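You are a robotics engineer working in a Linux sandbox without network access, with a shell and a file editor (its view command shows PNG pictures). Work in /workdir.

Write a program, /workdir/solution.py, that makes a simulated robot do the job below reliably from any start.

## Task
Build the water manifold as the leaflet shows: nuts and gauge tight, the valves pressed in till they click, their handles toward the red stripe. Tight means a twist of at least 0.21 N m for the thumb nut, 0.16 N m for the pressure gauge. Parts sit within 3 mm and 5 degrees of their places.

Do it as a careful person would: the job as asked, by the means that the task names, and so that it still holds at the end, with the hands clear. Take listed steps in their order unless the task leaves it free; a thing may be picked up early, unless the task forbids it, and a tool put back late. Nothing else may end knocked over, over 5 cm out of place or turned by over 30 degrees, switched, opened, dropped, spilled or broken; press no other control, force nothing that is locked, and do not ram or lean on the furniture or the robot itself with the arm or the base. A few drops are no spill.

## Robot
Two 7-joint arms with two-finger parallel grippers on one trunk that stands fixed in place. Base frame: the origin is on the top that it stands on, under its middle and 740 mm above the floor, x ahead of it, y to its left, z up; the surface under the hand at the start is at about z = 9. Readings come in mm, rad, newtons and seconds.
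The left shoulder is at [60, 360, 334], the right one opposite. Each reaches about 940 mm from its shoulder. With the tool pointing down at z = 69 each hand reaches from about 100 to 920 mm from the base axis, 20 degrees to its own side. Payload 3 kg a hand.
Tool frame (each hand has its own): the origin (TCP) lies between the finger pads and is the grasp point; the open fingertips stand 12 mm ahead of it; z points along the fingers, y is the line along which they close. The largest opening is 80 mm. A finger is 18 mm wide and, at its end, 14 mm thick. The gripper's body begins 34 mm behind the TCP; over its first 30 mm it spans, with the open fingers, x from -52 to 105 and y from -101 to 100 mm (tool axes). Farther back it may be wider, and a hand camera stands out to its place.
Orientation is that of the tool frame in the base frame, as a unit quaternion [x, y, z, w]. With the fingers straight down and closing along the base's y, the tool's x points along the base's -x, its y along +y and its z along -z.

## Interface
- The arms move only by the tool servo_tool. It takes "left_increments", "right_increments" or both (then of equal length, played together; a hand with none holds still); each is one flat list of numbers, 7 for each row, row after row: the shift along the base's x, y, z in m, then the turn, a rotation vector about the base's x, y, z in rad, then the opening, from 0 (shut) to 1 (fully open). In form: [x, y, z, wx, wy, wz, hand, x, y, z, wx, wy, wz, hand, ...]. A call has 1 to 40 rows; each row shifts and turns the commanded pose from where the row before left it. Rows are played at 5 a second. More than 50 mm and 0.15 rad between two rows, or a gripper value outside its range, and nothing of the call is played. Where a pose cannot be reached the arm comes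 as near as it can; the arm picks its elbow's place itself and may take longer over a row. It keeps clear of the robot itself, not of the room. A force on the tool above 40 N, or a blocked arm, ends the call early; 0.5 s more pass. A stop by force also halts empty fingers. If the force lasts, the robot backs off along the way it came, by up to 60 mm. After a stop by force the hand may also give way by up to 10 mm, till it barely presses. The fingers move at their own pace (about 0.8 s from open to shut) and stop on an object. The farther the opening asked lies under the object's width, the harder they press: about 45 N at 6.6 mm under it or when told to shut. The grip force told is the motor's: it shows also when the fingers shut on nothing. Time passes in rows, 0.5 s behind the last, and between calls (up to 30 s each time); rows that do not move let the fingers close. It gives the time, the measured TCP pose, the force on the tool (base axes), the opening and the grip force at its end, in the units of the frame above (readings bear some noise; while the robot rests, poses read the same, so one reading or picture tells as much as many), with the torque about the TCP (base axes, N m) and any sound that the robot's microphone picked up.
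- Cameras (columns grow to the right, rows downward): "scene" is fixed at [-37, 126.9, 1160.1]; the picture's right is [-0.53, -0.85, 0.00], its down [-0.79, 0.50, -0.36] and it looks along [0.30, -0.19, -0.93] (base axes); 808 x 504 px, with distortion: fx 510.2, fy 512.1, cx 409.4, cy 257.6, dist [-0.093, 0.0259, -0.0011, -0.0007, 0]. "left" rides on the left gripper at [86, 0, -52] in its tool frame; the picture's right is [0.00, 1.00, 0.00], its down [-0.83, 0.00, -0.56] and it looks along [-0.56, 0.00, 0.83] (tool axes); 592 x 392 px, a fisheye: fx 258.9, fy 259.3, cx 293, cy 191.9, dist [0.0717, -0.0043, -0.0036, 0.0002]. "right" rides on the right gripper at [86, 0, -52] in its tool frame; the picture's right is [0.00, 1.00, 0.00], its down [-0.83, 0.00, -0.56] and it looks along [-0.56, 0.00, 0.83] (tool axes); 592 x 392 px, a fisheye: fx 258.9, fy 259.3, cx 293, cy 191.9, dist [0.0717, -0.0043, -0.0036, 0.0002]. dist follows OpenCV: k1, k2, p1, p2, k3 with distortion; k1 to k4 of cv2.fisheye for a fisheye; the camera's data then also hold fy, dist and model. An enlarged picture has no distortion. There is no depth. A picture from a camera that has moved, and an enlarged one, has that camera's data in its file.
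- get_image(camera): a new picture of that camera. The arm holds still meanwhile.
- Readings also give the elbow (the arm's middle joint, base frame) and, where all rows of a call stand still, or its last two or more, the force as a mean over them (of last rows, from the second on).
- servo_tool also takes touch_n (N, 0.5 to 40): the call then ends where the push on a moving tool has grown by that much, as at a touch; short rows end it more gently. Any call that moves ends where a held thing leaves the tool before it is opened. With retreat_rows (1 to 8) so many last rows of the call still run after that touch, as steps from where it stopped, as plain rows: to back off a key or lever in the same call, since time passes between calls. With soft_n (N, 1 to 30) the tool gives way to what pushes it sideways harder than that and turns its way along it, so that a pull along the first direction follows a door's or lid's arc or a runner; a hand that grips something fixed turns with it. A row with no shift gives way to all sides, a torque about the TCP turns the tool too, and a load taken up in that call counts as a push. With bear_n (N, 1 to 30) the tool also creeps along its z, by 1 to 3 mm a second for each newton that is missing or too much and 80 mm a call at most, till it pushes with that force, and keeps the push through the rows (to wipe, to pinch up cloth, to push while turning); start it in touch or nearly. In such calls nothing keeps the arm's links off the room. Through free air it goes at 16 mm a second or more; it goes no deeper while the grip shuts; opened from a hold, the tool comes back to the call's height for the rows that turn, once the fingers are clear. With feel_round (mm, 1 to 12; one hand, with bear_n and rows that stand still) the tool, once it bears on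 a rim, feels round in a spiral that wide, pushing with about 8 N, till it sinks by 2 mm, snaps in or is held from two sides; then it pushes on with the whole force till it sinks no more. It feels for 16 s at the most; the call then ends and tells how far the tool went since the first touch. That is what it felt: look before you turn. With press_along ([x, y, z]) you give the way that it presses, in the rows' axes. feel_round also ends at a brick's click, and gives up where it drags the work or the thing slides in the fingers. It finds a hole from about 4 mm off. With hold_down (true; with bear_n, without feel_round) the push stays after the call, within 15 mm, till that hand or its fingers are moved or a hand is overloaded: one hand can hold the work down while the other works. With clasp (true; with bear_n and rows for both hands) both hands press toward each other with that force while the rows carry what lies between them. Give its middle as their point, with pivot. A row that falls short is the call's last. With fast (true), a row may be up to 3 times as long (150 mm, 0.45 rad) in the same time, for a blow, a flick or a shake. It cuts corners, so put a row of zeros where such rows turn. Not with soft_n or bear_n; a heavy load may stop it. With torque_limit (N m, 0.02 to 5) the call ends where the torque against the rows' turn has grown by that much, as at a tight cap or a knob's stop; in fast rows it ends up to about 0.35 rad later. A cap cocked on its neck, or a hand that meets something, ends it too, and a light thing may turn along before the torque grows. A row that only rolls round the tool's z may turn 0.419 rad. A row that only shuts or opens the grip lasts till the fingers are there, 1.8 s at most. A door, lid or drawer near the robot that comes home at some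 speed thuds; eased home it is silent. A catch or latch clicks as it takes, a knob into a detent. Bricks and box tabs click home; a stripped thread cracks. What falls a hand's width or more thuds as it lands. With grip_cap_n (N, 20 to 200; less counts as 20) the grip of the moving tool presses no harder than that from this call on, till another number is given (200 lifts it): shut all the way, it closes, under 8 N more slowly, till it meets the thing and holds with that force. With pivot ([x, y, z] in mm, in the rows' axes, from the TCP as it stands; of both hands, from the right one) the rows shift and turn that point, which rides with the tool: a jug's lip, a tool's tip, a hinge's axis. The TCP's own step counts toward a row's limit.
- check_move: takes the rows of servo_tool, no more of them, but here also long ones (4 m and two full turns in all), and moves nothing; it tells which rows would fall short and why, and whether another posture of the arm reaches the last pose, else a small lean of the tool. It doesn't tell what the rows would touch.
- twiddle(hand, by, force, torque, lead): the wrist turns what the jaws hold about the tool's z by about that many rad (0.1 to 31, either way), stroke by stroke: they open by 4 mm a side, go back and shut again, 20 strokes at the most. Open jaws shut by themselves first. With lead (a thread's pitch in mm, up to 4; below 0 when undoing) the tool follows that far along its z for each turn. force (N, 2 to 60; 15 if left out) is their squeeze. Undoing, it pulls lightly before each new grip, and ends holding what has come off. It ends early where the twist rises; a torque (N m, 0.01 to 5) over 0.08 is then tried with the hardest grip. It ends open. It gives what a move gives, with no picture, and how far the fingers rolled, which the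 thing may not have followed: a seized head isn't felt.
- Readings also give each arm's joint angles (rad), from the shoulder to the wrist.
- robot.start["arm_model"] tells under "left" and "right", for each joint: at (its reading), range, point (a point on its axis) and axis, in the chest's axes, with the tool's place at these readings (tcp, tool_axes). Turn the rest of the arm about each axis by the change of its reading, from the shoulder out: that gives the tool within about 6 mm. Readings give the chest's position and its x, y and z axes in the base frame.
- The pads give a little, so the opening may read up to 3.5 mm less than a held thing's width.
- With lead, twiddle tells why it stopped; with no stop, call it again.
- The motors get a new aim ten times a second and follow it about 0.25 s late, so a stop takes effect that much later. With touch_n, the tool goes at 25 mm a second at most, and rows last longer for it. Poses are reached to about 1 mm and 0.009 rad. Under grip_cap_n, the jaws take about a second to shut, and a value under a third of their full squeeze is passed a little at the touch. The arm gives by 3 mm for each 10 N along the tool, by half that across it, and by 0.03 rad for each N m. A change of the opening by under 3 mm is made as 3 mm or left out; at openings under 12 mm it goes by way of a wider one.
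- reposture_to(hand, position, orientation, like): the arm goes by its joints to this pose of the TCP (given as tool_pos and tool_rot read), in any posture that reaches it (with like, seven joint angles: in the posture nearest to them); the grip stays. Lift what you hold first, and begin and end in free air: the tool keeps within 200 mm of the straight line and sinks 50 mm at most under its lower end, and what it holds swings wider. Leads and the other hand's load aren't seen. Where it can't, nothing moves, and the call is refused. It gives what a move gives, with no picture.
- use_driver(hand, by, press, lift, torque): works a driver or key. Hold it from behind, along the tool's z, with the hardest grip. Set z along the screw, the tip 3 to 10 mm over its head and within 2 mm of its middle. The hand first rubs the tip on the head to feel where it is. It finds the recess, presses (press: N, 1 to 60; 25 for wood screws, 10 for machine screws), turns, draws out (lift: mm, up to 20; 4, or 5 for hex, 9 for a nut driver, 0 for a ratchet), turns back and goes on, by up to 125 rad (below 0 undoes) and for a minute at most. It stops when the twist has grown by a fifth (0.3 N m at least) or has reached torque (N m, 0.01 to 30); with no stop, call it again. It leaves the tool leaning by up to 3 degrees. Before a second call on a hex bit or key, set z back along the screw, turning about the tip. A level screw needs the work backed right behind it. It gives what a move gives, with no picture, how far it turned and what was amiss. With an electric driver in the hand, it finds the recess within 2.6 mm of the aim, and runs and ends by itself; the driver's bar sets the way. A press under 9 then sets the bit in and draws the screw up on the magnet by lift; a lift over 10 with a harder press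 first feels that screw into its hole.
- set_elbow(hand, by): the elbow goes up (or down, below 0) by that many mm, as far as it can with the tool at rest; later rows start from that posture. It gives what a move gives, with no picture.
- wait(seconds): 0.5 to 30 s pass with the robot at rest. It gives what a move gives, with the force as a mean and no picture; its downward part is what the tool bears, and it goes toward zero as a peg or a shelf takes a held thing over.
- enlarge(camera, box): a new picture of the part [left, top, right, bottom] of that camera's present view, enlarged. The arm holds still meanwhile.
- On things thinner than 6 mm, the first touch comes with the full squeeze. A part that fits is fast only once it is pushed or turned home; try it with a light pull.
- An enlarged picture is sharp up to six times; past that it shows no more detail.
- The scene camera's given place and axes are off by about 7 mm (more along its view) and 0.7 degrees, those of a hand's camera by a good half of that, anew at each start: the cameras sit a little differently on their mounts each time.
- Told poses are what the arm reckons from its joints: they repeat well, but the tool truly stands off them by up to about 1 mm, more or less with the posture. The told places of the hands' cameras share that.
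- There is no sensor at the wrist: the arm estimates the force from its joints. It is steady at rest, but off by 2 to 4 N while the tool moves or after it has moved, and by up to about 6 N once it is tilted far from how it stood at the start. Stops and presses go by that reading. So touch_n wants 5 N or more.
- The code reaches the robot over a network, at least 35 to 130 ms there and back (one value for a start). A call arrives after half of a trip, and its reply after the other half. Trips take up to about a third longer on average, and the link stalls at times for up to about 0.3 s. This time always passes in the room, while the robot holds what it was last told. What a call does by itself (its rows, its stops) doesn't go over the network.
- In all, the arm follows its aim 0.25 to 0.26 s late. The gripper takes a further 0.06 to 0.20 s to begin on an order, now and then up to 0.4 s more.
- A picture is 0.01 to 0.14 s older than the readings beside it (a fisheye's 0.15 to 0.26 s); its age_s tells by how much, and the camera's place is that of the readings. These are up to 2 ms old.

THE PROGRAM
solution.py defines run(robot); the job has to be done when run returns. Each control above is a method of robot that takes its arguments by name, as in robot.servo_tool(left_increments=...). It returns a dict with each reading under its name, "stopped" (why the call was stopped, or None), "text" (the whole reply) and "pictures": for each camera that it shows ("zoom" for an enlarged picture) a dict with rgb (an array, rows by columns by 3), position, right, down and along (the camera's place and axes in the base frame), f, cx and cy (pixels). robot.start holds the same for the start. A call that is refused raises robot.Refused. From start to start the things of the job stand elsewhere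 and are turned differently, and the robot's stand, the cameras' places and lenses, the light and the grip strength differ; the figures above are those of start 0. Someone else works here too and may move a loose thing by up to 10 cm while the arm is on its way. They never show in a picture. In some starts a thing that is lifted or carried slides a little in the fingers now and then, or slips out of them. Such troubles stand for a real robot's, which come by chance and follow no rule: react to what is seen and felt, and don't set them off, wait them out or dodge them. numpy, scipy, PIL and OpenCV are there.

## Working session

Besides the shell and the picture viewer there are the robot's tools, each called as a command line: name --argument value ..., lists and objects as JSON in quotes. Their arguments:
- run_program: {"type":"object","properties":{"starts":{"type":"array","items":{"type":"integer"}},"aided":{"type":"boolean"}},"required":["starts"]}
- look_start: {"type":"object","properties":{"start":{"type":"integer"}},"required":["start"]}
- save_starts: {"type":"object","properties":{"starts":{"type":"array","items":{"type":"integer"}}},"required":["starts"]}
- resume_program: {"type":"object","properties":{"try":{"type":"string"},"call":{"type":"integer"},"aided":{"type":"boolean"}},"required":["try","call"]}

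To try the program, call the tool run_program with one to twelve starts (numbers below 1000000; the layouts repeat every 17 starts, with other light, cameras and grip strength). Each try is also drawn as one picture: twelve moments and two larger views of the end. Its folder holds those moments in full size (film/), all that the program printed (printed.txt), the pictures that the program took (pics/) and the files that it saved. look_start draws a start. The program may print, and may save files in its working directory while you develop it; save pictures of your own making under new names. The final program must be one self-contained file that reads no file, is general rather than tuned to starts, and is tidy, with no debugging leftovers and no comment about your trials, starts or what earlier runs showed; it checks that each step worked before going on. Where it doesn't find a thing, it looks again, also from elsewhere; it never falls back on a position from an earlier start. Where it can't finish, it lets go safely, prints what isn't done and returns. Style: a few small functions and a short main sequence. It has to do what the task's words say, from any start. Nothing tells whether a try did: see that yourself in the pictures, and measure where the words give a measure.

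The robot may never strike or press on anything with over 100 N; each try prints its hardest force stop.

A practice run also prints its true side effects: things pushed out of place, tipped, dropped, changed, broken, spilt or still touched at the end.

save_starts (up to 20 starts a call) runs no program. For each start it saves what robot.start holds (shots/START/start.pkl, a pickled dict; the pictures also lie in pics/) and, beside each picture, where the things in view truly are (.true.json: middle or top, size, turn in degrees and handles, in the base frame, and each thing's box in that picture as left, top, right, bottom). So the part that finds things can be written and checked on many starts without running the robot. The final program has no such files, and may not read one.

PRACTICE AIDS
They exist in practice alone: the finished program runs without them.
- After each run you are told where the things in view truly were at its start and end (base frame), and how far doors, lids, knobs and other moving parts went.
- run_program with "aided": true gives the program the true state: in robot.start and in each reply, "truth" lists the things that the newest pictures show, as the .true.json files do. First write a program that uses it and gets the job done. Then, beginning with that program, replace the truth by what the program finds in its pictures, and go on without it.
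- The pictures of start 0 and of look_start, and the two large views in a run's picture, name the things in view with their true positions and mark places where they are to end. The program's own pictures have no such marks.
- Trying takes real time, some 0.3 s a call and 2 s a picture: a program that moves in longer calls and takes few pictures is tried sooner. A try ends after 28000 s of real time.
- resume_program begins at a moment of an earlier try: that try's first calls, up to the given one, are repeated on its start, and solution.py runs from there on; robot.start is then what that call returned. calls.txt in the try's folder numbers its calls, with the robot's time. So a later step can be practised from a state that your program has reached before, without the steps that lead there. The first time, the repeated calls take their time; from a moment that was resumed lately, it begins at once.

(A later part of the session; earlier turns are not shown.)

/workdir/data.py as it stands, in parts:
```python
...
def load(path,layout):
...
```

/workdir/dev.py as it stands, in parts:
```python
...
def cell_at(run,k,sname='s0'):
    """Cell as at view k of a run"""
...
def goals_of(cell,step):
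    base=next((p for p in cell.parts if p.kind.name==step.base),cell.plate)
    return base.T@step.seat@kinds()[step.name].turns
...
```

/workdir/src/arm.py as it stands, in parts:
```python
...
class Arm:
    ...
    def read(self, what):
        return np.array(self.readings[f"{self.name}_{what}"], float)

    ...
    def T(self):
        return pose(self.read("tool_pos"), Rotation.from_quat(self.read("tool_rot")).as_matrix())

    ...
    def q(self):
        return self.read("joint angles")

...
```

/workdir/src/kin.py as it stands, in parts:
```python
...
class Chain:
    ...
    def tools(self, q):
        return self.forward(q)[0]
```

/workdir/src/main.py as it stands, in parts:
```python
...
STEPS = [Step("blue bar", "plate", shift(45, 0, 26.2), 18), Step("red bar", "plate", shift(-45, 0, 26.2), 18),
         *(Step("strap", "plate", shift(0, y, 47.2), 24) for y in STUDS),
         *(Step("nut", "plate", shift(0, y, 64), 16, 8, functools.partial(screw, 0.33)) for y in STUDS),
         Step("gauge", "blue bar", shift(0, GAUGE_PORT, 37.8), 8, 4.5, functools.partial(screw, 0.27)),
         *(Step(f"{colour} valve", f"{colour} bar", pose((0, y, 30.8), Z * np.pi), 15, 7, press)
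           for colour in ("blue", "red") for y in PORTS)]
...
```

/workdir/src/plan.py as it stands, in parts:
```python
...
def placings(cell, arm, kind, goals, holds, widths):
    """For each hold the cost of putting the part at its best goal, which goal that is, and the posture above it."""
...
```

run_program --starts '[0,1,2,3,6,7,8,9,11,12,13,14]' --aided true

```text
start 0: the program ran to its end; ended at 2115 s after 940 calls; force stops 0; side effects: none; picture: runs/022_start0/film.png
truly, at the start (base frame, mm): hot water manifold middle [370.0, 257.0, 23.0], turned -6.0 degrees; cold water manifold middle [205.0, 161.0, 23.0], turned -7.0 degrees; clamp strap middle [382.0, 422.0, 9.0], turned -145.0 degrees; clamp strap middle [527.0, 97.0, 9.0], turned 37.0 degrees; hot outlet valve middle [202.0, -362.0, 12.0], turned 67.0 degrees; hot outlet valve middle [191.0, -231.0, 12.0], turned -109.0 degrees; hot outlet valve middle [576.0, -316.0, 12.0], turned 119.0 degrees; cold outlet valve middle [210.0, -490.0, 12.0], turned -107.0 degrees; cold outlet valve middle [522.0, -194.0, 12.0], turned -159.0 degrees; cold outlet valve middle [578.0, -493.0, 12.0], turned -16.0 degrees; thumb nut middle [476.0, -390.0, 30.0], turned -97.0 degrees; thumb nut middle [382.0, -434.0, 30.0], turned -70.0 degrees; pressure gauge middle [542.0, -69.0, 21.0], turned -37.0 degrees; manifold leaflet middle [702.0, -41.0, 133.0], turned -89.0 degrees
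truly, at the end (base frame, mm): hot water manifold middle [295.0, -77.0, 49.0], turned -90.0 degrees; cold water manifold middle [385.0, -77.0, 49.0], turned -90.0 degrees; clamp strap middle [340.0, 45.0, 55.0], turned 90.0 degrees; clamp strap middle [340.0, -225.0, 55.0], turned -90.0 degrees; hot outlet valve middle [290.0, -110.0, 91.0], turned -90.0 degrees; hot outlet valve middle [290.0, -54.0, 91.0], turned -90.0 degrees; hot outlet valve middle [290.0, 2.0, 91.0], turned -90.0 degrees; cold outlet valve middle [380.0, -54.0, 91.0], turned -92.0 degrees; cold outlet valve middle [380.0, 2.0, 91.0], turned -90.0 degrees; cold outlet valve middle [379.0, -110.0, 90.0], turned -90.0 degrees; thumb nut middle [340.0, 45.0, 73.0], turned -35.0 degrees; thumb nut middle [340.0, -225.0, 73.0], turned 47.0 degrees; pressure gauge middle [385.0, -173.0, 85.0], turned -110.0 degrees
Trouble: reposture_to was refused: it found no way there; nothing moved
Trouble: reposture_to was refused: it found no way there; nothing moved
Trouble: the red valve has slipped out
Trouble: the red valve was not where the fingers went
Trouble: the red valve was not where the fingers went
Trouble: the red valve lay in a tight spot
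Trouble: no way was found
The manifold is built.

start 1: the program ran to its end; ended at 685 s after 317 calls; force stops 0; side effects: none; picture: runs/022_start1/film.png
truly, at the start (base frame, mm): hot water manifold middle [360.0, 647.0, 23.0], turned 0.0 degrees; cold water manifold middle [318.0, 548.0, 23.0], turned 14.0 degrees; clamp strap middle [190.0, 751.0, 9.0], turned 112.0 degrees; clamp strap middle [545.0, 765.0, 9.0], turned 158.0 degrees; hot outlet valve middle [516.0, 363.0, 12.0], turned 178.0 degrees; hot outlet valve middle [621.0, -57.0, 12.0], turned 73.0 degrees; hot outlet valve middle [426.0, -238.0, 12.0], turned 82.0 degrees; cold outlet valve middle [103.0, -45.0, 12.0], turned -164.0 degrees; cold outlet valve middle [354.0, 100.0, 34.0], turned -97.0 degrees; cold outlet valve middle [501.0, 198.0, 12.0], turned 133.0 degrees; thumb nut middle [374.0, 2.0, 30.0], turned -113.0 degrees; thumb nut middle [421.0, -68.0, 30.0], turned -121.0 degrees; pressure gauge middle [555.0, -107.0, 21.0], turned 1.0 degrees; manifold leaflet middle [703.0, 399.0, 133.0], turned -90.0 degrees
truly, at the end (base frame, mm): hot water manifold middle [290.0, -239.0, 23.0], turned 135.0 degrees; cold water manifold middle [385.0, 323.0, 49.0], turned -90.0 degrees; clamp strap middle [190.0, 751.0, 9.0], turned 112.0 degrees; clamp strap middle [545.0, 765.0, 9.0], turned 158.0 degrees; hot outlet valve middle [516.0, 363.0, 12.0], turned 178.0 degrees; hot outlet valve middle [621.0, -57.0, 12.0], turned 73.0 degrees; hot outlet valve middle [426.0, -238.0, 12.0], turned 82.0 degrees; cold outlet valve middle [103.0, -45.0, 12.0], turned -164.0 degrees; cold outlet valve middle [354.0, 100.0, 34.0], turned -97.0 degrees; cold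 outlet valve middle [501.0, 198.0, 12.0], turned 133.0 degrees; thumb nut middle [374.0, 2.0, 30.0], turned -113.0 degrees; thumb nut middle [421.0, -68.0, 30.0], turned -121.0 degrees; pressure gauge middle [555.0, -107.0, 21.0], turned 1.0 degrees
Trouble: the red bar was not where the fingers went
Trouble: reposture_to was refused: it found no way there; nothing moved
Trouble: reposture_to was refused: it found no way there; nothing moved
Trouble: reposture_to was refused: it found no way there; nothing moved
Trouble: the red bar lay in a tight spot
Trouble: reposture_to was refused: it found no way there; nothing moved
Trouble: reposture_to was refused: it found no way there; nothing moved
Trouble: reposture_to was refused: it found no way there; nothing moved
Not done: red bar, strap, strap, nut, nut, gauge, blue valve, blue valve, blue valve, red valve, red valve, red valve

start 2: the program ran to its end; ended at 1823 s after 778 calls; force stops 0; side effects: none; picture: runs/022_start2/film.png
truly, at the start (base frame, mm): hot water manifold middle [295.0, 292.0, 23.0], turned -179.0 degrees; cold water manifold middle [308.0, 216.0, 23.0], turned -1.0 degrees; clamp strap middle [332.0, 498.0, 9.0], turned 84.0 degrees; clamp strap middle [585.0, 356.0, 9.0], turned -110.0 degrees; hot outlet valve middle [501.0, -257.0, 12.0], turned -30.0 degrees; hot outlet valve middle [459.0, -166.0, 18.0], turned -101.0 degrees; hot outlet valve middle [506.0, -401.0, 12.0], turned -104.0 degrees; cold outlet valve middle [518.0, -563.0, 12.0], turned -132.0 degrees; cold outlet valve middle [405.0, -543.0, 12.0], turned -57.0 degrees; cold outlet valve middle [521.0, -328.0, 12.0], turned -26.0 degrees; thumb nut middle [397.0, -331.0, 30.0], turned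 -98.0 degrees; thumb nut middle [403.0, -397.0, 30.0], turned -78.0 degrees; pressure gauge middle [224.0, -322.0, 21.0], turned -35.0 degrees; manifold leaflet middle [658.0, -52.0, 133.0], turned -88.0 degrees
truly, at the end (base frame, mm): hot water manifold middle [245.0, -28.0, 49.0], turned -90.0 degrees; cold water manifold middle [336.0, -27.0, 49.0], turned -90.0 degrees; clamp strap middle [290.0, 95.0, 55.0], turned 91.0 degrees; clamp strap middle [291.0, -175.0, 55.0], turned 90.0 degrees; hot outlet valve middle [239.0, 51.0, 91.0], turned -90.0 degrees; hot outlet valve middle [240.0, -61.0, 91.0], turned -90.0 degrees; hot outlet valve middle [239.0, -4.0, 91.0], turned -90.0 degrees; cold outlet valve middle [330.0, -60.0, 90.0], turned -90.0 degrees; cold outlet valve middle [330.0, 52.0, 91.0], turned -91.0 degrees; cold outlet valve middle [330.0, -4.0, 91.0], turned -90.0 degrees; thumb nut middle [290.0, -175.0, 73.0], turned -135.0 degrees; thumb nut middle [290.0, 95.0, 73.0], turned 6.0 degrees; pressure gauge middle [336.0, -123.0, 85.0], turned 31.0 degrees; manifold leaflet middle [658.0, -52.0, 133.0], turned -88.0 degrees
Trouble: no way was found
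Trouble: the red bar was not where the fingers went
The manifold is built.

start 3: the program ran to its end; ended at 410 s after 188 calls; force stops 0; side effects: none; picture: runs/022_start3/film.png
truly, at the start (base frame, mm): hot water manifold middle [417.0, 398.0, 23.0], turned -165.0 degrees; cold water manifold middle [323.0, 279.0, 23.0], turned 177.0 degrees; clamp strap middle [255.0, 550.0, 9.0], turned 170.0 degrees; clamp strap middle [477.0, 553.0, 9.0], turned 118.0 degrees; hot outlet valve middle [491.0, -141.0, 12.0], turned 100.0 degrees; hot outlet valve middle [505.0, -382.0, 12.0], turned -90.0 degrees; hot outlet valve middle [578.0, -222.0, 12.0], turned 135.0 degrees; cold outlet valve middle [219.0, -421.0, 12.0], turned 30.0 degrees; cold outlet valve middle [133.0, -140.0, 12.0], turned -13.0 degrees; cold outlet valve middle [357.0, -145.0, 34.0], turned -127.0 degrees; thumb nut middle [412.0, -245.0, 30.0], turned -91.0 degrees; thumb nut middle [425.0, -297.0, 30.0], turned -80.0 degrees; pressure gauge middle [474.0, 3.0, 21.0], turned -158.0 degrees; manifold leaflet middle [656.0, 58.0, 133.0], turned -90.0 degrees
truly, at the end (base frame, mm): hot water manifold middle [459.0, 360.0, 23.0], turned 0.0 degrees; cold water manifold middle [335.0, 72.0, 49.0], turned -90.0 degrees; clamp strap middle [255.0, 550.0, 9.0], turned 170.0 degrees; clamp strap middle [477.0, 553.0, 9.0], turned 118.0 degrees; hot outlet valve middle [491.0, -141.0, 12.0], turned 100.0 degrees; hot outlet valve middle [505.0, -382.0, 12.0], turned -90.0 degrees; hot outlet valve middle [578.0, -222.0, 12.0], turned 135.0 degrees; cold outlet valve middle [219.0, -421.0, 12.0], turned 30.0 degrees; cold outlet valve middle [133.0, -140.0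, 12.0], turned -13.0 degrees; cold outlet valve middle [357.0, -145.0, 34.0], turned -127.0 degrees; thumb nut middle [412.0, -245.0, 30.0], turned -91.0 degrees; thumb nut middle [425.0, -297.0, 30.0], turned -80.0 degrees; pressure gauge middle [474.0, 3.0, 21.0], turned -158.0 degrees
Trouble: the red bar has been moved
Trouble: the red bar has been moved
Trouble: the red bar lay in a tight spot
Trouble: reposture_to was refused: it found no way there; nothing moved
Trouble: reposture_to was refused: it found no way there; nothing moved
Trouble: reposture_to was refused: it found no way there; nothing moved
Trouble: reposture_to was refused: it found no way there; nothing moved
Trouble: reposture_to was refused: it found no way there; nothing moved
Not done: red bar, strap, strap, nut, nut, gauge, blue valve, blue valve, blue valve, red valve, red valve, red valve

start 6: the program ran to its end; ended at 1610 s after 696 calls; force stops 0; side effects: none; picture: runs/022_start6/film.png
truly, at the start (base frame, mm): hot water manifold middle [424.0, 422.0, 23.0], turned 3.0 degrees; cold water manifold middle [394.0, 351.0, 23.0], turned 3.0 degrees; clamp strap middle [328.0, 628.0, 9.0], turned 142.0 degrees; clamp strap middle [685.0, 505.0, 9.0], turned 74.0 degrees; hot outlet valve middle [469.0, -38.0, 12.0], turned -106.0 degrees; hot outlet valve middle [605.0, -248.0, 12.0], turned -144.0 degrees; hot outlet valve middle [225.0, -233.0, 12.0], turned 64.0 degrees; cold outlet valve middle [197.0, 101.0, 12.0], turned 61.0 degrees; cold outlet valve middle [549.0, -24.0, 12.0], turned -52.0 degrees; cold outlet valve middle [537.0, 111.0, 12.0], turned -63.0 degrees; thumb nut middle [462.0, -215.0, 30.0], turned -106.0 degrees; thumb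 nut middle [464.0, -294.0, 30.0], turned -103.0 degrees; pressure gauge middle [517.0, -371.0, 21.0], turned 69.0 degrees; manifold leaflet middle [708.0, 105.0, 133.0], turned -90.0 degrees
truly, at the end (base frame, mm): hot water manifold middle [295.0, 122.0, 49.0], turned -90.0 degrees; cold water manifold middle [385.0, 123.0, 49.0], turned -90.0 degrees; clamp strap middle [340.0, 244.0, 55.0], turned 90.0 degrees; clamp strap middle [340.0, -25.0, 55.0], turned -90.0 degrees; hot outlet valve middle [290.0, 90.0, 91.0], turned -90.0 degrees; hot outlet valve middle [289.0, 145.0, 91.0], turned -90.0 degrees; hot outlet valve middle [289.0, 202.0, 91.0], turned -90.0 degrees; cold outlet valve middle [380.0, 91.0, 91.0], turned -90.0 degrees; cold outlet valve middle [380.0, 202.0, 91.0], turned -90.0 degrees; cold outlet valve middle [380.0, 146.0, 91.0], turned -90.0 degrees; thumb nut middle [340.0, -25.0, 73.0], turned -125.0 degrees; thumb nut middle [340.0, 245.0, 73.0], turned -66.0 degrees; pressure gauge middle [386.0, 27.0, 85.0], turned 80.0 degrees; manifold leaflet middle [708.0, 105.0, 133.0], turned -90.0 degrees
Trouble: the blue valve was not where the fingers went
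Trouble: reposture_to was refused: it found no way there; nothing moved
The manifold is built.

start 7: the program ran to its end; ended at 1518 s after 681 calls; force stops 0; side effects: none; picture: runs/022_start7/film.png
truly, at the start (base frame, mm): hot water manifold middle [382.0, 345.0, 23.0], turned 0.0 degrees; cold water manifold middle [409.0, 262.0, 23.0], turned -4.0 degrees; clamp strap middle [126.0, 499.0, 9.0], turned 89.0 degrees; clamp strap middle [422.0, 490.0, 9.0], turned 153.0 degrees; hot outlet valve middle [674.0, -268.0, 12.0], turned 52.0 degrees; hot outlet valve middle [512.0, -58.0, 12.0], turned -122.0 degrees; hot outlet valve middle [108.0, -65.0, 12.0], turned -52.0 degrees; cold outlet valve middle [223.0, -291.0, 12.0], turned -170.0 degrees; cold outlet valve middle [346.0, -527.0, 12.0], turned 83.0 degrees; cold outlet valve middle [535.0, -182.0, 12.0], turned -18.0 degrees; thumb nut middle [408.0, -380.0, 30.0], turned -120.0 degrees; thumb nut middle [473.0, -334.0, 30.0], turned -84.0 degrees; pressure gauge middle [225.0, -52.0, 21.0], turned -162.0 degrees; manifold leaflet middle [713.0, 10.0, 133.0], turned -91.0 degrees
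truly, at the end (base frame, mm): hot water manifold middle [295.0, 23.0, 49.0], turned -90.0 degrees; cold water manifold middle [385.0, 22.0, 49.0], turned -90.0 degrees; clamp strap middle [339.0, -125.0, 55.0], turned 90.0 degrees; clamp strap middle [340.0, 144.0, 55.0], turned 90.0 degrees; hot outlet valve middle [289.0, 102.0, 91.0], turned -90.0 degrees; hot outlet valve middle [290.0, 46.0, 91.0], turned -90.0 degrees; hot outlet valve middle [289.0, -11.0, 91.0], turned -90.0 degrees; cold outlet valve middle [379.0, -10.0, 91.0], turned -90.0 degrees; cold outlet valve middle [380.0, 101.0, 90.0], turned -90.0 degrees; cold outlet valve middle [379.0, 45.0, 90.0], turned -90.0 degrees; thumb nut middle [340.0, 145.0, 73.0], turned -78.0 degrees; thumb nut middle [340.0, -125.0, 73.0], turned -68.0 degrees; pressure gauge middle [385.0, -74.0, 85.0], turned -106.0 degrees
The manifold is built.

start 8: the program ran to its end; ended at 1786 s after 776 calls; force stops 0; side effects: none; picture: runs/022_start8/film.png
truly, at the start (base frame, mm): hot water manifold middle [553.0, 267.0, 23.0], turned -8.0 degrees; cold water manifold middle [383.0, 165.0, 23.0], turned 3.0 degrees; clamp strap middle [211.0, 329.0, 9.0], turned -56.0 degrees; clamp strap middle [466.0, 397.0, 9.0], turned 100.0 degrees; hot outlet valve middle [503.0, -253.0, 12.0], turned -13.0 degrees; hot outlet valve middle [234.0, -316.0, 12.0], turned 52.0 degrees; cold outlet valve middle [235.0, -608.0, 12.0], turned 156.0 degrees; cold outlet valve middle [618.0, -502.0, 12.0], turned 67.0 degrees; cold outlet valve middle [119.0, -174.0, 12.0], turned -87.0 degrees; thumb nut middle [404.0, -422.0, 30.0], turned -100.0 degrees; thumb nut middle [469.0, -403.0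, 30.0], turned -109.0 degrees; pressure gauge middle [157.0, -132.0, 21.0], turned -34.0 degrees; manifold leaflet middle [661.0, -108.0, 133.0], turned -79.0 degrees
truly, at the end (base frame, mm): hot water manifold middle [295.0, -78.0, 49.0], turned -90.0 degrees; cold water manifold middle [385.0, -77.0, 49.0], turned -90.0 degrees; clamp strap middle [339.0, 45.0, 55.0], turned -90.0 degrees; clamp strap middle [341.0, -225.0, 55.0], turned -90.0 degrees; hot outlet valve middle [289.0, -54.0, 91.0], turned -90.0 degrees; hot outlet valve middle [289.0, 1.0, 91.0], turned -90.0 degrees; hot outlet valve middle [290.0, -110.0, 91.0], turned -90.0 degrees; cold outlet valve middle [379.0, 2.0, 90.0], turned -90.0 degrees; cold outlet valve middle [379.0, -54.0, 91.0], turned -90.0 degrees; cold outlet valve middle [379.0, -110.0, 91.0], turned -90.0 degrees; thumb nut middle [340.0, -225.0, 73.0], turned 28.0 degrees; thumb nut middle [340.0, 45.0, 73.0], turned -52.0 degrees; pressure gauge middle [385.0, -173.0, 85.0], turned -88.0 degrees; manifold leaflet middle [661.0, -108.0, 133.0], turned -79.0 degrees
Trouble: reposture_to was refused: it found no way there; nothing moved
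Trouble: reposture_to was refused: it found no way there; nothing moved
Trouble: reposture_to was refused: it found no way there; nothing moved
Trouble: reposture_to was refused: it found no way there; nothing moved
The manifold is built.

start 9: the program ran to its end; ended at 687 s after 378 calls; force stops 0; side effects: none; picture: runs/022_start9/film.png
truly, at the start (base frame, mm): hot water manifold middle [245.0, 680.0, 23.0], turned -6.0 degrees; cold water manifold middle [366.0, 575.0, 23.0], turned -3.0 degrees; clamp strap middle [513.0, 759.0, 9.0], turned -23.0 degrees; clamp strap middle [488.0, 343.0, 9.0], turned -168.0 degrees; hot outlet valve middle [583.0, -71.0, 12.0], turned -4.0 degrees; hot outlet valve middle [517.0, 173.0, 12.0], turned 166.0 degrees; hot outlet valve middle [163.0, -107.0, 12.0], turned 98.0 degrees; cold outlet valve middle [114.0, 39.0, 12.0], turned -84.0 degrees; cold outlet valve middle [527.0, -198.0, 12.0], turned -63.0 degrees; cold outlet valve middle [185.0, -9.0, 12.0], turned 71.0 degrees; thumb nut middle [469.0, 9.0, 30.0], turned -91.0 degrees; thumb nut middle [382.0, -93.0, 30.0], turned -110.0 degrees; pressure gauge middle [229.0, 92.0, 21.0], turned 45.0 degrees; manifold leaflet middle [689.0, 304.0, 133.0], turned -88.0 degrees
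truly, at the end (base frame, mm): hot water manifold middle [295.0, 323.0, 49.0], turned -90.0 degrees; cold water manifold middle [385.0, 323.0, 49.0], turned -90.0 degrees; clamp strap middle [341.0, 175.0, 56.0], turned 90.0 degrees; clamp strap middle [339.0, 445.0, 56.0], turned 90.0 degrees; hot outlet valve middle [583.0, -71.0, 12.0], turned -4.0 degrees; hot outlet valve middle [517.0, 173.0, 12.0], turned 166.0 degrees; hot outlet valve middle [163.0, -107.0, 12.0], turned 98.0 degrees; cold outlet valve middle [114.0, 39.0, 12.0], turned -84.0 degrees; cold outlet valve middle [527.0, -198.0, 12.0], turned -63.0 degrees; cold outlet valve middle [185.0, -9.0, 12.0], turned 71.0 degrees; thumb nut middle [280.0, -230.0, 10.0], turned -56.0 degrees; thumb nut middle [401.0, -230.0, 10.0], turned -102.0 degrees; pressure gauge middle [229.0, 92.0, 21.0], turned 45.0 degrees
Trouble: reposture_to was refused: it found no way there; nothing moved
Trouble: reposture_to was refused: it found no way there; nothing moved
Trouble: reposture_to was refused: it found no way there; nothing moved
Trouble: reposture_to was refused: it found no way there; nothing moved
Trouble: reposture_to was refused: it found no way there; nothing moved
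Trouble: reposture_to was refused: it found no way there; nothing moved
Trouble: reposture_to was refused: it found no way there; nothing moved
Trouble: reposture_to was refused: it found no way there; nothing moved
Trouble: reposture_to was refused: it found no way there; nothing moved
Trouble: reposture_to was refused: it found no way there; nothing moved
Trouble: reposture_to was refused: it found no way there; nothing moved
Not done: nut, nut, gauge, blue valve, blue valve, blue valve, red valve, red valve, red valve

start 11: the program ran to its end; ended at 479 s after 207 calls; force stops 0; side effects: none; picture: runs/022_start11/film.png
truly, at the start (base frame, mm): hot water manifold middle [203.0, 579.0, 23.0], turned 12.0 degrees; cold water manifold middle [530.0, 563.0, 23.0], turned -90.0 degrees; clamp strap middle [175.0, 693.0, 9.0], turned -100.0 degrees; clamp strap middle [388.0, 867.0, 9.0], turned 2.0 degrees; hot outlet valve middle [286.0, -195.0, 12.0], turned 13.0 degrees; hot outlet valve middle [412.0, 91.0, 28.0], turned -90.0 degrees; hot outlet valve middle [169.0, 71.0, 12.0], turned 73.0 degrees; cold outlet valve middle [402.0, -210.0, 12.0], turned -24.0 degrees; cold outlet valve middle [489.0, -165.0, 12.0], turned 155.0 degrees; cold outlet valve middle [277.0, 97.0, 12.0], turned 7.0 degrees; thumb nut middle [466.0, 11.0, 30.0], turned -72.0 degrees; thumb nut middle [486.0, -64.0, 30.0], turned -72.0 degrees; pressure gauge middle [572.0, -105.0, 21.0], turned -157.0 degrees; manifold leaflet middle [671.0, 323.0, 133.0], turned -91.0 degrees
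truly, at the end (base frame, mm): hot water manifold middle [445.0, 611.0, 23.0], turned 0.0 degrees; cold water manifold middle [385.0, 324.0, 49.0], turned -90.0 degrees; clamp strap middle [175.0, 693.0, 9.0], turned -100.0 degrees; clamp strap middle [388.0, 867.0, 9.0], turned 2.0 degrees; hot outlet valve middle [286.0, -195.0, 12.0], turned 13.0 degrees; hot outlet valve middle [412.0, 91.0, 28.0], turned -90.0 degrees; hot outlet valve middle [169.0, 71.0, 12.0], turned 73.0 degrees; cold outlet valve middle [402.0, -210.0, 12.0], turned -24.0 degrees; cold outlet valve middle [489.0, -165.0, 12.0], turned 155.0 degrees; cold outlet valve middle [277.0, 97.0, 12.0], turned 7.0 degrees; thumb nut middle [466.0, 11.0, 30.0], turned -72.0 degrees; thumb nut middle [486.0, -64.0, 30.0], turned -72.0 degrees; pressure gauge middle [572.0, -105.0, 21.0], turned -157.0 degrees
Trouble: the red bar has been moved
Trouble: the red bar has been moved
Trouble: the red bar lay in a tight spot
Trouble: the left arm has no free way
Trouble: reposture_to was refused: it found no way there; nothing moved
Trouble: reposture_to was refused: it found no way there; nothing moved
Trouble: the red bar lay in a tight spot
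Trouble: reposture_to was refused: it found no way there; nothing moved
Not done: red bar, strap, strap, nut, nut, gauge, blue valve, blue valve, blue valve, red valve, red valve, red valve

start 12: the program ran to its end; ended at 1455 s after 609 calls; force stops 0; side effects: none; picture: runs/022_start12/film.png
truly, at the start (base frame, mm): hot water manifold middle [491.0, 660.0, 23.0], turned 6.0 degrees; cold water manifold middle [269.0, 542.0, 23.0], turned 16.0 degrees; clamp strap middle [284.0, 852.0, 9.0], turned 111.0 degrees; clamp strap middle [497.0, 772.0, 9.0], turned -68.0 degrees; hot outlet valve middle [554.0, 186.0, 12.0], turned 171.0 degrees; hot outlet valve middle [598.0, -114.0, 12.0], turned 156.0 degrees; hot outlet valve middle [573.0, -12.0, 12.0], turned -143.0 degrees; cold outlet valve middle [102.0, 79.0, 12.0], turned -168.0 degrees; cold outlet valve middle [345.0, 95.0, 34.0], turned 43.0 degrees; thumb nut middle [473.0, 10.0, 30.0], turned -56.0 degrees; thumb nut middle [463.0, -95.0, 30.0], turned -99.0 degrees; pressure gauge middle [260.0, 37.0, 21.0], turned 57.0 degrees; manifold leaflet middle [694.0, 287.0, 133.0], turned -89.0 degrees
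truly, at the end (base frame, mm): hot water manifold middle [295.0, 323.0, 49.0], turned -90.0 degrees; cold water manifold middle [385.0, 322.0, 49.0], turned -90.0 degrees; clamp strap middle [341.0, 446.0, 55.0], turned 90.0 degrees; clamp strap middle [340.0, 175.0, 55.0], turned -90.0 degrees; hot outlet valve middle [554.0, 186.0, 12.0], turned 171.0 degrees; hot outlet valve middle [598.0, -114.0, 12.0], turned 156.0 degrees; hot outlet valve middle [573.0, -12.0, 12.0], turned -143.0 degrees; cold outlet valve middle [102.0, 79.0, 12.0], turned -168.0 degrees; cold outlet valve middle [345.0, 95.0, 34.0], turned 43.0 degrees; cold outlet valve middle [204.0, -184.0, 12.0], turned 165.0 degrees; thumb nut middle [340.0, 445.0, 73.0], turned -100.0 degrees; thumb nut middle [340.0, 175.0, 73.0], turned -148.0 degrees; pressure gauge middle [342.0, 273.0, 39.0], turned 45.0 degrees
Trouble: reposture_to was refused: it found no way there; nothing moved
Trouble: reposture_to was refused: it found no way there; nothing moved
Trouble: reposture_to was refused: it found no way there; nothing moved
Trouble: reposture_to was refused: it found no way there; nothing moved
Trouble: reposture_to was refused: it found no way there; nothing moved
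Trouble: no gauge was to be seen
Trouble: the gauge was not where the fingers went
Trouble: the gauge was not where the fingers went
Trouble: the gauge was not where the fingers went
Trouble: the gauge does not sit in its place
Trouble: the gauge has been moved
Trouble: no gauge was to be seen
Trouble: no gauge was to be seen
Not done: gauge, blue valve, blue valve, blue valve, red valve, red valve, red valve

start 13: the program ran to its end; ended at 2072 s after 891 calls; force stops 0; side effects: none; picture: runs/022_start13/film.png
truly, at the start (base frame, mm): hot water manifold middle [312.0, 451.0, 23.0], turned 2.0 degrees; cold water manifold middle [423.0, 373.0, 23.0], turned -3.0 degrees; clamp strap middle [309.0, 565.0, 9.0], turned 175.0 degrees; clamp strap middle [555.0, 570.0, 9.0], turned 159.0 degrees; hot outlet valve middle [486.0, -16.0, 12.0], turned -90.0 degrees; hot outlet valve middle [153.0, 176.0, 12.0], turned -128.0 degrees; hot outlet valve middle [122.0, -14.0, 12.0], turned -11.0 degrees; cold outlet valve middle [103.0, -136.0, 12.0], turned -48.0 degrees; cold outlet valve middle [174.0, -241.0, 12.0], turned -95.0 degrees; cold outlet valve middle [251.0, -102.0, 32.0], turned -5.0 degrees; thumb nut middle [424.0, -244.0, 30.0], turned -100.0 degrees; thumb nut middle [328.0, -243.0, 30.0], turned -70.0 degrees; pressure gauge middle [416.0, 104.0, 21.0], turned -152.0 degrees; manifold leaflet middle [635.0, 57.0, 133.0], turned -90.0 degrees
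truly, at the end (base frame, mm): hot water manifold middle [245.0, 124.0, 49.0], turned -90.0 degrees; cold water manifold middle [335.0, 123.0, 49.0], turned -90.0 degrees; clamp strap middle [290.0, 246.0, 55.0], turned 90.0 degrees; clamp strap middle [291.0, -26.0, 55.0], turned 90.0 degrees; hot outlet valve middle [239.0, 203.0, 91.0], turned -91.0 degrees; hot outlet valve middle [239.0, 91.0, 91.0], turned -90.0 degrees; hot outlet valve middle [239.0, 147.0, 91.0], turned -90.0 degrees; cold outlet valve middle [330.0, 202.0, 91.0], turned -87.0 degrees; cold outlet valve middle [329.0, 90.0, 90.0], turned -91.0 degrees; cold outlet valve middle [330.0, 146.0, 91.0], turned -91.0 degrees; thumb nut middle [290.0, 245.0, 73.0], turned -70.0 degrees; thumb nut middle [290.0, -25.0, 73.0], turned -102.0 degrees; pressure gauge middle [335.0, 27.0, 85.0], turned 130.0 degrees; manifold leaflet middle [635.0, 57.0, 133.0], turned -90.0 degrees
Trouble: reposture_to was refused: it found no way there; nothing moved
Trouble: reposture_to was refused: it found no way there; nothing moved
Trouble: reposture_to was refused: it found no way there; nothing moved
Trouble: reposture_to was refused: it found no way there; nothing moved
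Trouble: the blue valve was not where the fingers went
Trouble: the blue valve was not where the fingers went
Trouble: the blue valve lay in a tight spot
Trouble: no way was found
Trouble: no way was found
Trouble: the red valve lay in a tight spot
The manifold is built.

start 14: the program ran to its end; ended at 2088 s after 941 calls; force stops 0; side effects: none; picture: runs/022_start14/film.png
truly, at the start (base frame, mm): hot water manifold middle [518.0, 50.0, 23.0], turned -84.0 degrees; cold water manifold middle [231.0, 171.0, 23.0], turned 3.0 degrees; clamp strap middle [515.0, 279.0, 9.0], turned 89.0 degrees; clamp strap middle [327.0, 380.0, 9.0], turned -139.0 degrees; hot outlet valve middle [418.0, -585.0, 12.0], turned -35.0 degrees; hot outlet valve middle [220.0, -521.0, 12.0], turned 41.0 degrees; hot outlet valve middle [546.0, -201.0, 12.0], turned 95.0 degrees; cold outlet valve middle [656.0, -515.0, 12.0], turned 39.0 degrees; cold outlet valve middle [597.0, -350.0, 12.0], turned -98.0 degrees; cold outlet valve middle [468.0, -216.0, 12.0], turned 108.0 degrees; thumb nut middle [403.0, -369.0, 30.0], turned -73.0 degrees; thumb nut middle [470.0, -418.0, 30.0], turned -75.0 degrees; pressure gauge middle [256.0, -362.0, 21.0], turned -81.0 degrees; manifold leaflet middle [701.0, -68.0, 133.0], turned -86.0 degrees
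truly, at the end (base frame, mm): hot water manifold middle [296.0, -77.0, 49.0], turned -90.0 degrees; cold water manifold middle [385.0, -78.0, 49.0], turned -90.0 degrees; clamp strap middle [341.0, -226.0, 55.0], turned -90.0 degrees; clamp strap middle [340.0, 45.0, 55.0], turned -90.0 degrees; hot outlet valve middle [290.0, -54.0, 91.0], turned -90.0 degrees; hot outlet valve middle [290.0, -110.0, 91.0], turned -90.0 degrees; hot outlet valve middle [290.0, 2.0, 91.0], turned -90.0 degrees; cold outlet valve middle [379.0, -111.0, 90.0], turned -90.0 degrees; cold outlet valve middle [379.0, -55.0, 91.0], turned -90.0 degrees; cold outlet valve middle [379.0, 1.0, 91.0], turned -90.0 degrees; thumb nut middle [340.0, -225.0, 73.0], turned 7.0 degrees; thumb nut middle [340.0, 45.0, 73.0], turned -27.0 degrees; pressure gauge middle [384.0, -174.0, 85.0], turned -4.0 degrees
Trouble: reposture_to was refused: it found no way there; nothing moved
Trouble: reposture_to was refused: it found no way there; nothing moved
Trouble: the gauge was not where the fingers went
Trouble: the gauge was not where the fingers went
Trouble: the gauge does not sit in its place
Trouble: the gauge has been moved
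Trouble: no gauge was to be seen
Trouble: no gauge was to be seen
Trouble: the gauge has been moved
The manifold is built.
```

```bash
cd /workdir
cat /tmp/ks1.txt /tmp/ks0.txt | cut -c1-250; ls runs/022_start9 | grep -v "^v[0-9]"; grep -c REFUSED runs/022_start*/log.txt; sed -n '200,204p' runs/022_start9/calls.txt | cut -c1-400; grep -n -B3 -A1 REFUSED runs/022_start9/log.txt | cut -c1-200 | head -30
```

```text
1 1 111s swings 155 noway 0 ref 0 short 0 []
0 1 118s swings 159 noway 0 ref 0 short 0 []
3 1 329s swings 159 noway 0 ref 0 short 1 []
2 1 413s swings 156 noway 1 ref 0 short 0 []
5 1 287s swings 163 noway 0 ref 0 short 0 []
4 1 413s swings 161 noway 5 ref 0 short 0 []
6 1 180s swings 145 noway 0 ref 0 short 0 []
7 1 285s swings 161 noway 8 ref 0 short 0 ['12:red valve h2 ']
8 1 201s swings 182 noway 5 ref 0 short 1 ['2:strap h1 ', '6:gauge h1 ', '12:red valve h2 ']
10 1 93s swings 177 noway 0 ref 0 short 0 ['10:red valve h2 ']
9 1 143s swings 170 noway 3 ref 0 short 0 ['9:blue valve h2 ']
11 1 75s swings 166 noway 0 ref 0 short 0 ['11:red valve h2 ']
12 1 115s swings 169 noway 0 ref 0 short 0 ['6:gauge h1 ']
13 1 83s swings 170 noway 0 ref 0 short 0 []
14 1 108s swings 156 noway 2 ref 0 short 1 ['6:gauge h1 ']
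15 1 80s swings 146 noway 0 ref 0 short 0 []
16 1 116s swings 201 noway 7 ref 0 short 0 ['6:gauge h1 ', "12:red valve h1 [' room there', ' room there']"]
0 0 104s swings 166 noway 0 ref 0 short 0 ['12:red valve h2 ']
2 0 105s swings 157 noway 0 ref 0 short 0 []
3 0 200s swings 154 noway 0 ref 0 short 0 []
1 0 461s swings 160 noway 2 ref 0 short 0 ["1:red bar h0 ['no free way', 'no free way']"]
5 0 88s swings 173 noway 1 ref 0 short 0 []
4 0 181s swings 149 noway 9 ref 0 short 0 []
6 0 96s swings 162 noway 0 ref 0 short 0 ['12:red valve h2 ']
7 0 95s swings 150 noway 0 ref 0 short 0 ['12:red valve h2 ']
8 0 128s swings 177 noway 0 ref 0 short 0 ['6:gauge h1 ', '10:red valve h2 ']
9 0 120s swings 167 noway 2 ref 0 short 0 ['2:strap h1 ']
10 0 132s swings 167 noway 4 ref 0 short 0 []
11 0 117s swings 159 noway 0 ref 0 short 1 []
12 0 94s swings 160 noway 0 ref 0 short 0 ['6:gauge h1 ']
14 0 86s swings 157 noway 0 ref 0 short 0 ['6:gauge h1 ']
13 0 165s swings 176 noway 4 ref 0 short 0 ["12:red valve h1 [' tight spot']"]
15 0 109s swings 143 noway 0 ref 0 short 0 []
16 0 120s swings 174 noway 1 ref 0 short 0 ['6:gauge h1 ']
calls.txt
film
film.png
log.txt
pics
printed.txt
s0.pkl
s1.pkl
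s2.pkl
s3.pkl
s4.pkl
solution.py
runs/022_start0/log.txt:32
runs/022_start1/log.txt:7
runs/022_start11/log.txt:3
runs/022_start12/log.txt:5
runs/022_start13/log.txt:20
runs/022_start14/log.txt:4
runs/022_start2/log.txt:12
runs/022_start3/log.txt:19
runs/022_start6/log.txt:3
runs/022_start7/log.txt:7
runs/022_start8/log.txt:9
runs/022_start9/log.txt:13
200 396.3 s reposture_to
201 397.4 s wait
202 397.4 s get_image
203 399.4 s servo_tool
204 400.4 s wait
117-112 209s/435 L servo_ {'touch_n': 20} d=[-10.61   1.25  84.25] [238.4 681.2 119. ] F [-1.6  0.4 -1.1] gap 29.9 
118-114 210s/437 L get_im   [238.5 681.2 118.9] F [-1.6  0.4 -1.1] gap 29.9 28
119-  # hold red bar [ 0.11 -0.05 -0.33] [ 0.01  0.2  -0.11] q 0.91 ERR [ 0.6 -0.2 -0.1] tilt 0/0
120:REFUSED left reposture_to was refused: it found no way there; nothing moved
121-  # TROUBLE reposture_to was refused: it found no way there; nothing moved
122-115 224s/494 L servo_  d=[0. 0. 0.] [238.5 681.2 118.9] F [-1.7  0.4 -1.1] gap 29.9 
123:REFUSED left reposture_to was refused: it found no way there; nothing moved
124-  # TROUBLE reposture_to was refused: it found no way there; nothing moved
--
152-142 292s/639 R get_im   [ 288.2 -229.7  120. ] F [ 0.4 -0.3 -0.4] gap 29.9 32
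153-  # hold red bar [0.05 0.14 0.06] [-0.   -0.    0.05] q 0.81 ERR [-0.1  0.5 -0.6] tilt 0/0
154-143 293s/643 L repost   [312.5 267.9 497.9] F [-0.5 -0.4  0.8] gap 42.1 
155:REFUSED right reposture_to was refused: it found no way there; nothing moved
156-  # TROUBLE reposture_to was refused: it found no way there; nothing moved
--
295-269 505s/989 L get_im   [381.7 -93.8  97.2] F [-1.5  2.4  0.6] gap 31.0 59
296-  # hold nut [ 0.15 -0.08  0.21] [ 0. -0. -0.] q 0.89 ERR [-0.4 -0.7 -0.8] tilt 0/0
297-270 508s/996 L repost   [530.3 164.8 107.5] F [-0.8  1.2  0.8] gap 31.0 
298:REFUSED left reposture_to was refused: it found no way there; nothing moved
299-  # TROUBLE reposture_to was refused: it found no way there; nothing moved
300-271 510s/997 L servo_  d=[0. 0. 0.] [530.3 164.7 107.6] F [-0.8  1.3  0.9] gap 31.0 
301:REFUSED left reposture_to was refused: it found no way there; nothing moved
302-  # TROUBLE reposture_to was refused: it found no way there; nothing moved
--
329-296 558s/1057 L servo_ {'touch_n': 20} d=[ 0.06  0.3  46.53] [468.2   8.7  97.6] F [-1.8  1.6 -0.5] gap 31.3 
330-298 560s/1059 L get_im   [468.2   8.8  97.4] F [-1.7  1.6 -0.5] gap 31.3 63
331-  # hold nut [ 0.07 -0.13  0.24] [-0.    0.04 -0.  ] q 0.94 ERR [ 0.1 -0.9 -0.3] tilt 0/0
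332:REFUSED left reposture_to was refused: it found no way there; nothing moved
333-  # TROUBLE reposture_to was refused: it found no way there; nothing moved
334-299 561s/1061 L servo_  d=[0. 0. 0.] [468.3   8.8  97.4] F [-1.6  1.7 -0.6] gap 31.3 
```

```bash
cd /workdir && export OMP_NUM_THREADS=1 OPENBLAS_NUM_THREADS=1 && cat > /tmp/a.py <<'E'
import sys; sys.path.insert(0,'/workdir')
from pdata import *
import re
for s in (0,1,2,3,6,7,8,9,11,12,13,14):
    run=f'runs/022_start{s}'; L=open(run+'/log.txt').read().split('\n'); k=None; step=0; last=''; seen=set()
    for i,l in enumerate(L):
        if (' get_im ' in l or ' enlarg ' in l): k=int(l.split()[-1])
        if l.startswith('SAVED'): step=int(l.split()[1][1:])
        if l.startswith('  #') and 'TROUBLE' not in l: last=l[4:60]
        if l.startswith('REFUSED') and (k,last) not in seen:
            seen.add((k,last)); out=f'{s} st{step} v{k} {l.split()[1]} | {last}'
            if last.startswith('hold') and 'TROUBLE' in L[i+1]:
                cell=cell_at(run,k); arm=[a for a in cell.arms if a.load]
                if arm:
                    arm=arm[0]; kind=arm.load.kind; c,kk,q=placings(cell,arm,kind,goals_of(cell,STEPS[step]),arm.hold[None],[arm.gap])
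                    out=f'{s} st{step} v{k} {arm.name} {kind.name} c{c} to {q[0]} {arm.chain.tools(q)[0][:3,3]} from {arm.q} {arm.T[:3,3]}'
            print(out)
E
python3 /tmp/a.py | sed 's/  */ /g' | cut -c1-210
```

```text
0 st5 v60 right nut c[2.24] to [-1.54 0.9 1.67 2.89 -1.29 0.95 -0.8 ] [ 339.5 -224.45 124.44] from [ 0.33 -0.07 -0.59 2.94 -0.13 0.26 -0.43] [ 382.73 -434.49 97.17]
0 st7 v83 right | meet 15 [ 0. -1.04 0.64] [0. 0.26 0.97] [[ 0.13 -
0 st8 v95 right | pick blue valve right 27 [0. 7.73 2.43] [ 0. -0.97 
0 st8 v95 right | pick blue valve right 27 [0. 4. 4.5] [ 0. -1. 0.] [-0
0 st8 v95 right | pick blue valve right 27 [0. 4. 4.5] [ 0. -1. -0.] [-0
0 st8 v95 right | pick blue valve right 27 [0. 6.93 0.5 ] [ 0. -0.87 
0 st8 v95 right | pick blue valve right 47 [ 6. 3.86 28.96] [ 0. -0.9
0 st8 v95 right | pick blue valve right 47 [ 6. 7.73 27.93] [ 0. -0.9
0 st8 v97 right | meet 22 [ 0. 0. 66.] [ 0. 0. -1.] [[ -0.03 0.59 
0 st12 v155 right | pick red valve right 47 [ 6. 3.86 28.96] [ 0. -0.97
0 st12 v155 right | pick red valve right 47 [ 6. 7.73 27.93] [ 0. -0.97
0 st12 v155 right | pick red valve right 47 [ 6. 6.93 40. ] [ 0. -0.87
0 st12 v155 right | pick red valve right 47 [ 6. 4. 30.] [ 0. -1. -0.] [ 0.
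0 st12 v155 right | pick red valve right 47 [ 6. 6.93 26. ] [ 0. -0.87
0 st12 v155 right | pick red valve right 27 [0. 7.73 2.43] [ 0. -0.97 0
0 st12 v155 right | pick red valve right 27 [0. 6.93 0.5 ] [ 0. -0.87 0
0 st12 v157 right | pick red valve right 27 [0. 4. 4.5] [ 0. -1. 0.] [ 0.
0 st12 v157 right | pick red valve right 27 [0. 6.93 0.5 ] [ 0. -0.87 0
0 st12 v157 right | pick red valve right 27 [0. 7.73 2.43] [ 0. -0.97 0
0 st12 v157 right | pick red valve right 47 [ 6. 7.73 27.93] [ 0. -0.97
0 st12 v157 right | pick red valve right 47 [ 6. 6.93 40. ] [ 0. -0.87
0 st12 v157 right | pick red valve right 47 [ 6. 6.93 26. ] [ 0. -0.87
0 st12 v157 right | pick red valve right 47 [ 6. 4. 30.] [ 0. -1. -0.] [ 0.
0 st12 v159 right | meet 22 [ 0.54 -2. 69.73] [-0.07 0.25 -0.97] [[ -0.03
0 st12 v159 right | meet 22 [ 0. -2.07 69.73] [ 0. 0.26 -0.97] [[ 0.78
0 st12 v159 right | meet 22 [-0.54 -2. 69.73] [ 0.07 0.25 -0.97] [[ -0.28
1 st1 v42 left red bar c[3.47] to [ 1.63 0.16 -1.57 2.71 -2.77 -0.46 1.29] [294.83 318.33 129.88] from [ 0.09 0.25 0.28 2.68 1.81 1.48 -0.49] [352.25 29.32 186.15]
1 st1 v46 right red bar c[0.48] to [ 1.14 0.76 0.12 1.48 -0.11 0.91 -0.27] [294.83 319.09 128.97] from [-0.41 0.38 1.53 2.72 2.35 -0.55 -2.89] [ 219.18 -162.42 120.66]
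1 st1 v52 right | slid? [-2.63 -0.03 0.28] [-0. 1.59 -0.01] q 0.65 ERR
1 st1 v56 right red bar c[0.48] to [ 1.14 0.76 0.12 1.48 -0.11 0.91 -0.27] [294.83 318.49 129.46] from [-0.67 0.26 1.37 2.67 2.56 -0.49 -1.13] [ 284.21 -232.2 120.42]
2 st1 v28 left | meet 29 [ 0. -50. 20.] [0. 0.26 0.97] [[ 0.08 1. 
2 st1 v28 right | meet 29 [ 0. -50. 20.] [ 0. -0. 1.] [[ 0.12 0.92 
2 st1 v31 left | meet 29 [ 0. 8. 20.] [ 0. 0. -1.] [[ 0.24 -0.94 
2 st1 v31 left | meet 29 [ 0. 8. 20.] [ 0. -0.26 -0.97] [[ -0.14 -0.8
2 st1 v31 left | meet 29 [ 0. 8. 26.] [ 0. 0. -1.] [[ 0.43 -0.88 -0.
2 st1 v31 left | meet 29 [ 0. 9.55 25.8 ] [ 0. -0.26 -0.97] [[ 0.02
2 st4 v58 right | pick nut right 43 [ 0. 0. 15.5] [ 0. 0. -1.] [ 0. 0
2 st6 v74 left | pick gauge left 62 [ 0. 0. 35.] [ 0. 0. -1.] [ 0. -0. 
2 st6 v74 left | pick gauge left 62 [ 0. 0. 43.] [ 0. 0. -1.] [ 0. -0. 
2 st9 v112 right | meet 23 [ 0. 0. 48.] [ 0. 0. -1.] [[ 0.27 0.43 -0.
2 st9 v112 right | meet 23 [ 0. 0. 44.] [ 0. 0. -1.] [[ -0.03 0.87 -0.
2 st9 v112 right | meet 23 [ 0. 0. 44.] [ 0. 0. -1.] [[ 0.35 0.16 -0.
3 st1 v35 left | slid? [-9.38 0.07 6.58] [ 0.01 -19.77 0.04] q 0.36 
6 st10 v110 left | pick red valve left 27 [0. 4. 4.5] [ 0. -1. 0.] [ 0. 
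6 st10 v110 left | pick red valve left 27 [0. 8. 4.5] [ 0. -1. 0.] [ 0. 
6 st12 v140 right red valve c[0.39] to [ 0.86 0.17 0.22 2.37 -0.08 0.6 -1.99] [295.46 88.83 153.8 ] from [0.11 0.35 0.14 2.5 1.93 1.61 1.43] [462.75 -48.32 213.12]
7 st3 v40 left | sits strap [-0.58 -1.58 0.33] [-0.19 -0.25 0.44] q 0.8
7 st3 v41 left | sits strap [-0.58 -1.58 0.33] [-0.19 -0.25 0.44] q 0.8
7 st3 v42 left | pick strap left 36 [-2.07 0. 20.73] [ 0.26 0. -0.9
7 st3 v42 left | pick strap left 36 [-1.29 0. 17.83] [ 0.26 0. -0.9
8 st5 v60 right nut c[2.24] to [-1.54 0.9 1.66 2.89 -1.29 0.95 -0.8 ] [ 339.69 -225.39 123.17] from [ 0.17 -0.02 -0.35 2.88 -0.04 0.28 -0.68] [ 403. -421.6 97.25]
8 st6 v75 right | slid? [ 3.92 0.1 -0.23] [-0. 1.96 0. ] q 0.48 ERR
8 st10 v116 right | sits blue valve [0.06 1.33 0.12] [-0.21 -0.33 0.75] q 0
8 st11 v134 right | meet 23 [ 0. 0. 44.] [ 0. 0. -1.] [[ 0.32 0.78 
8 st12 v141 left | sits red valve [0.83 0.79 0.75] [-0.18 0.14 0.04] q 0.
9 st1 v28 left red bar c[2.95] to [-0.18 0.05 -0.05 2.75 -2.56 -0.48 -2.33] [294.69 317.36 129.63] from [-0.95 -0.06 -0.09 2.83 0.73 0.35 1.3 ] [238.41 681.3 119.14]
9 st1 v32 right red bar c[0.48] to [ 1.13 0.76 0.13 1.48 -0.11 0.91 -0.28] [294.69 317.48 128.91] from [-0.65 0.29 1.35 2.66 2.51 -0.5 -1.88] [ 288.15 -229.56 120.09]
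9 st4 v59 left nut c[3.41] to [ 0.57 0.24 -0.98 2.53 -2.72 -0.51 -0.24] [339.32 444.79 124.68] from [ 0.77 0.41 0.17 2.2 -0.13 0.55 -0.75] [381.22 -93.11 96.55]
9 st4 v63 left nut c[3.4] to [ 0.57 0.25 -0.99 2.53 -2.71 -0.51 0.27] [339.62 445.35 124.4 ] from [ 0.55 0.37 0.15 2.26 -0.1 0.51 -0.78] [467.7 8.23 96.85]
9 st4 v67 left nut c[3.34] to [ 0.57 0.25 -0.99 2.54 -2.71 -0.51 0.26] [339.42 445. 123.34] from [ 0.84 0.76 0.24 1.66 -0.25 0.75 -2.12] [ 399.12 -230.67 76.79]
9 st4 v71 left nut c[3.37] to [ 0.56 0.24 -0.98 2.54 -2.72 -0.51 -0.25] [339.16 444.69 123.89] from [ 0.92 0.64 0.31 1.89 -0.3 0.65 -2.4 ] [ 278.82 -230.65 77.17]
11 st1 v39 left | slid? [ 0.07 -0.01 -1.47] [0. 0.37 0.01] q 0.43 ERR [-
11 st1 v45 left | slid? [-6.67 0.03 -4.56] [ 0. -6.95 0.02] q 0.51 ERR
12 st1 v28 left | slid? [-5.11 -0.09 -3.65] [-0. -3.76 -0.03] q 0.57 ERR
12 st4 v56 left nut c[3.39] to [ 0.57 0.25 -0.99 2.53 -2.71 -0.51 0.26] [339.85 445.6 123.91] from [ 0.7 0.52 0.15 2. -0.13 0.63 -0.94] [463.16 -93.46 97.1 ]
12 st4 v60 left nut c[3.38] to [ 0.57 0.25 -0.99 2.53 -2.71 -0.51 0.26] [340.01 445.89 123.81] from [ 0.53 0.38 0.15 2.26 -0.11 0.51 -1.1 ] [473.87 12.43 96.44]
13 st2 v36 left strap c[2.88] to [-0.59 0.19 1.18 2.65 2.73 -0.45 -2.18] [290.52 244.95 119.36] from [-0.1 -0.04 -0.62 2.96 -0.1 0.21 0.85] [310.39 566.69 89.26]
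13 st2 v40 left strap c[2.9] to [-0.6 0.19 1.19 2.65 2.73 -0.45 -2.18] [290.09 244.95 119.7 ] from [-0.18 0.4 -0.21 2.26 0.17 0.49 0.69] [554.91 570.92 88.85]
13 st9 v111 right | meet 23 [ 0. 0. 44.] [ 0. 0. -1.] [[ 0.29 0.39 -0.
13 st9 v111 right | meet 23 [ 0. 0. 44.] [ 0. 0. -1.] [[ 0.09 0.77 -0.
13 st9 v111 right | meet 23 [ 0. 0. 48.] [ 0. 0. -1.] [[ 0.23 0.71 -0.
13 st9 v111 right | meet 23 [ 0. 0. 48.] [ 0. 0. -1.] [[ 0.27 0.24 -0.
13 st9 v111 right | meet 23 [ 0. 0. 48.] [ 0. 0. -1.] [[ 0.32 0.79 
13 st9 v111 right | meet 23 [ 0. 0. 48.] [ 0. 0. -1.] [[ 0.03 0.44 -0.
13 st9 v111 right | meet 23 [ 0. 0. 44.] [ 0. 0. -1.] [[ 0.33 0.53 
13 st9 v111 right | meet 23 [ 0. 0. 44.] [ 0. 0. -1.] [[ -0.17 0.83 -0.
13 st12 v146 right | drag red valve right [152.55 175.37 12.39] [-20. -34.
13 st12 v146 right | drag red valve right [152.55 175.37 12.39] [-30.64 -25.
13 st12 v146 right | drag red valve right [152.55 175.37 12.39] [ -6.95 -39.
13 st12 v146 left | drag red valve left [152.55 175.37 12.39] [-37.59 -13.6
13 st12 v150 right | meet 15 [ 0.73 -0.73 0.64] [-0.18 0.18 0.97] [[ 0.2
13 st12 v150 right | meet 15 [ 0.73 -0.73 0.64] [-0.18 0.18 0.97] [[ 0.2 
13 st12 v150 right | meet 15 [-0.73 -0.73 0.64] [0.18 0.18 0.97] [[ 0.23 
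14 st5 v60 right nut c[2.24] to [-1.54 0.92 1.66 2.89 -1.3 0.96 -0.8 ] [ 340.22 -225.87 123.65] from [ 0.5 -0.04 -0.55 2.9 -0.06 0.28 -0.8 ] [ 402.45 -368.94 97.34]
14 st6 v121 right | meet 50 [ 0. 0. 35.] [ 0. 0. -1.] [[ 0.25 0.8 -0.
14 st12 v187 right | meet 23 [ 0. 0. 44.] [ 0. 0. -1.] [[ -0.26 0.46 -0.
```

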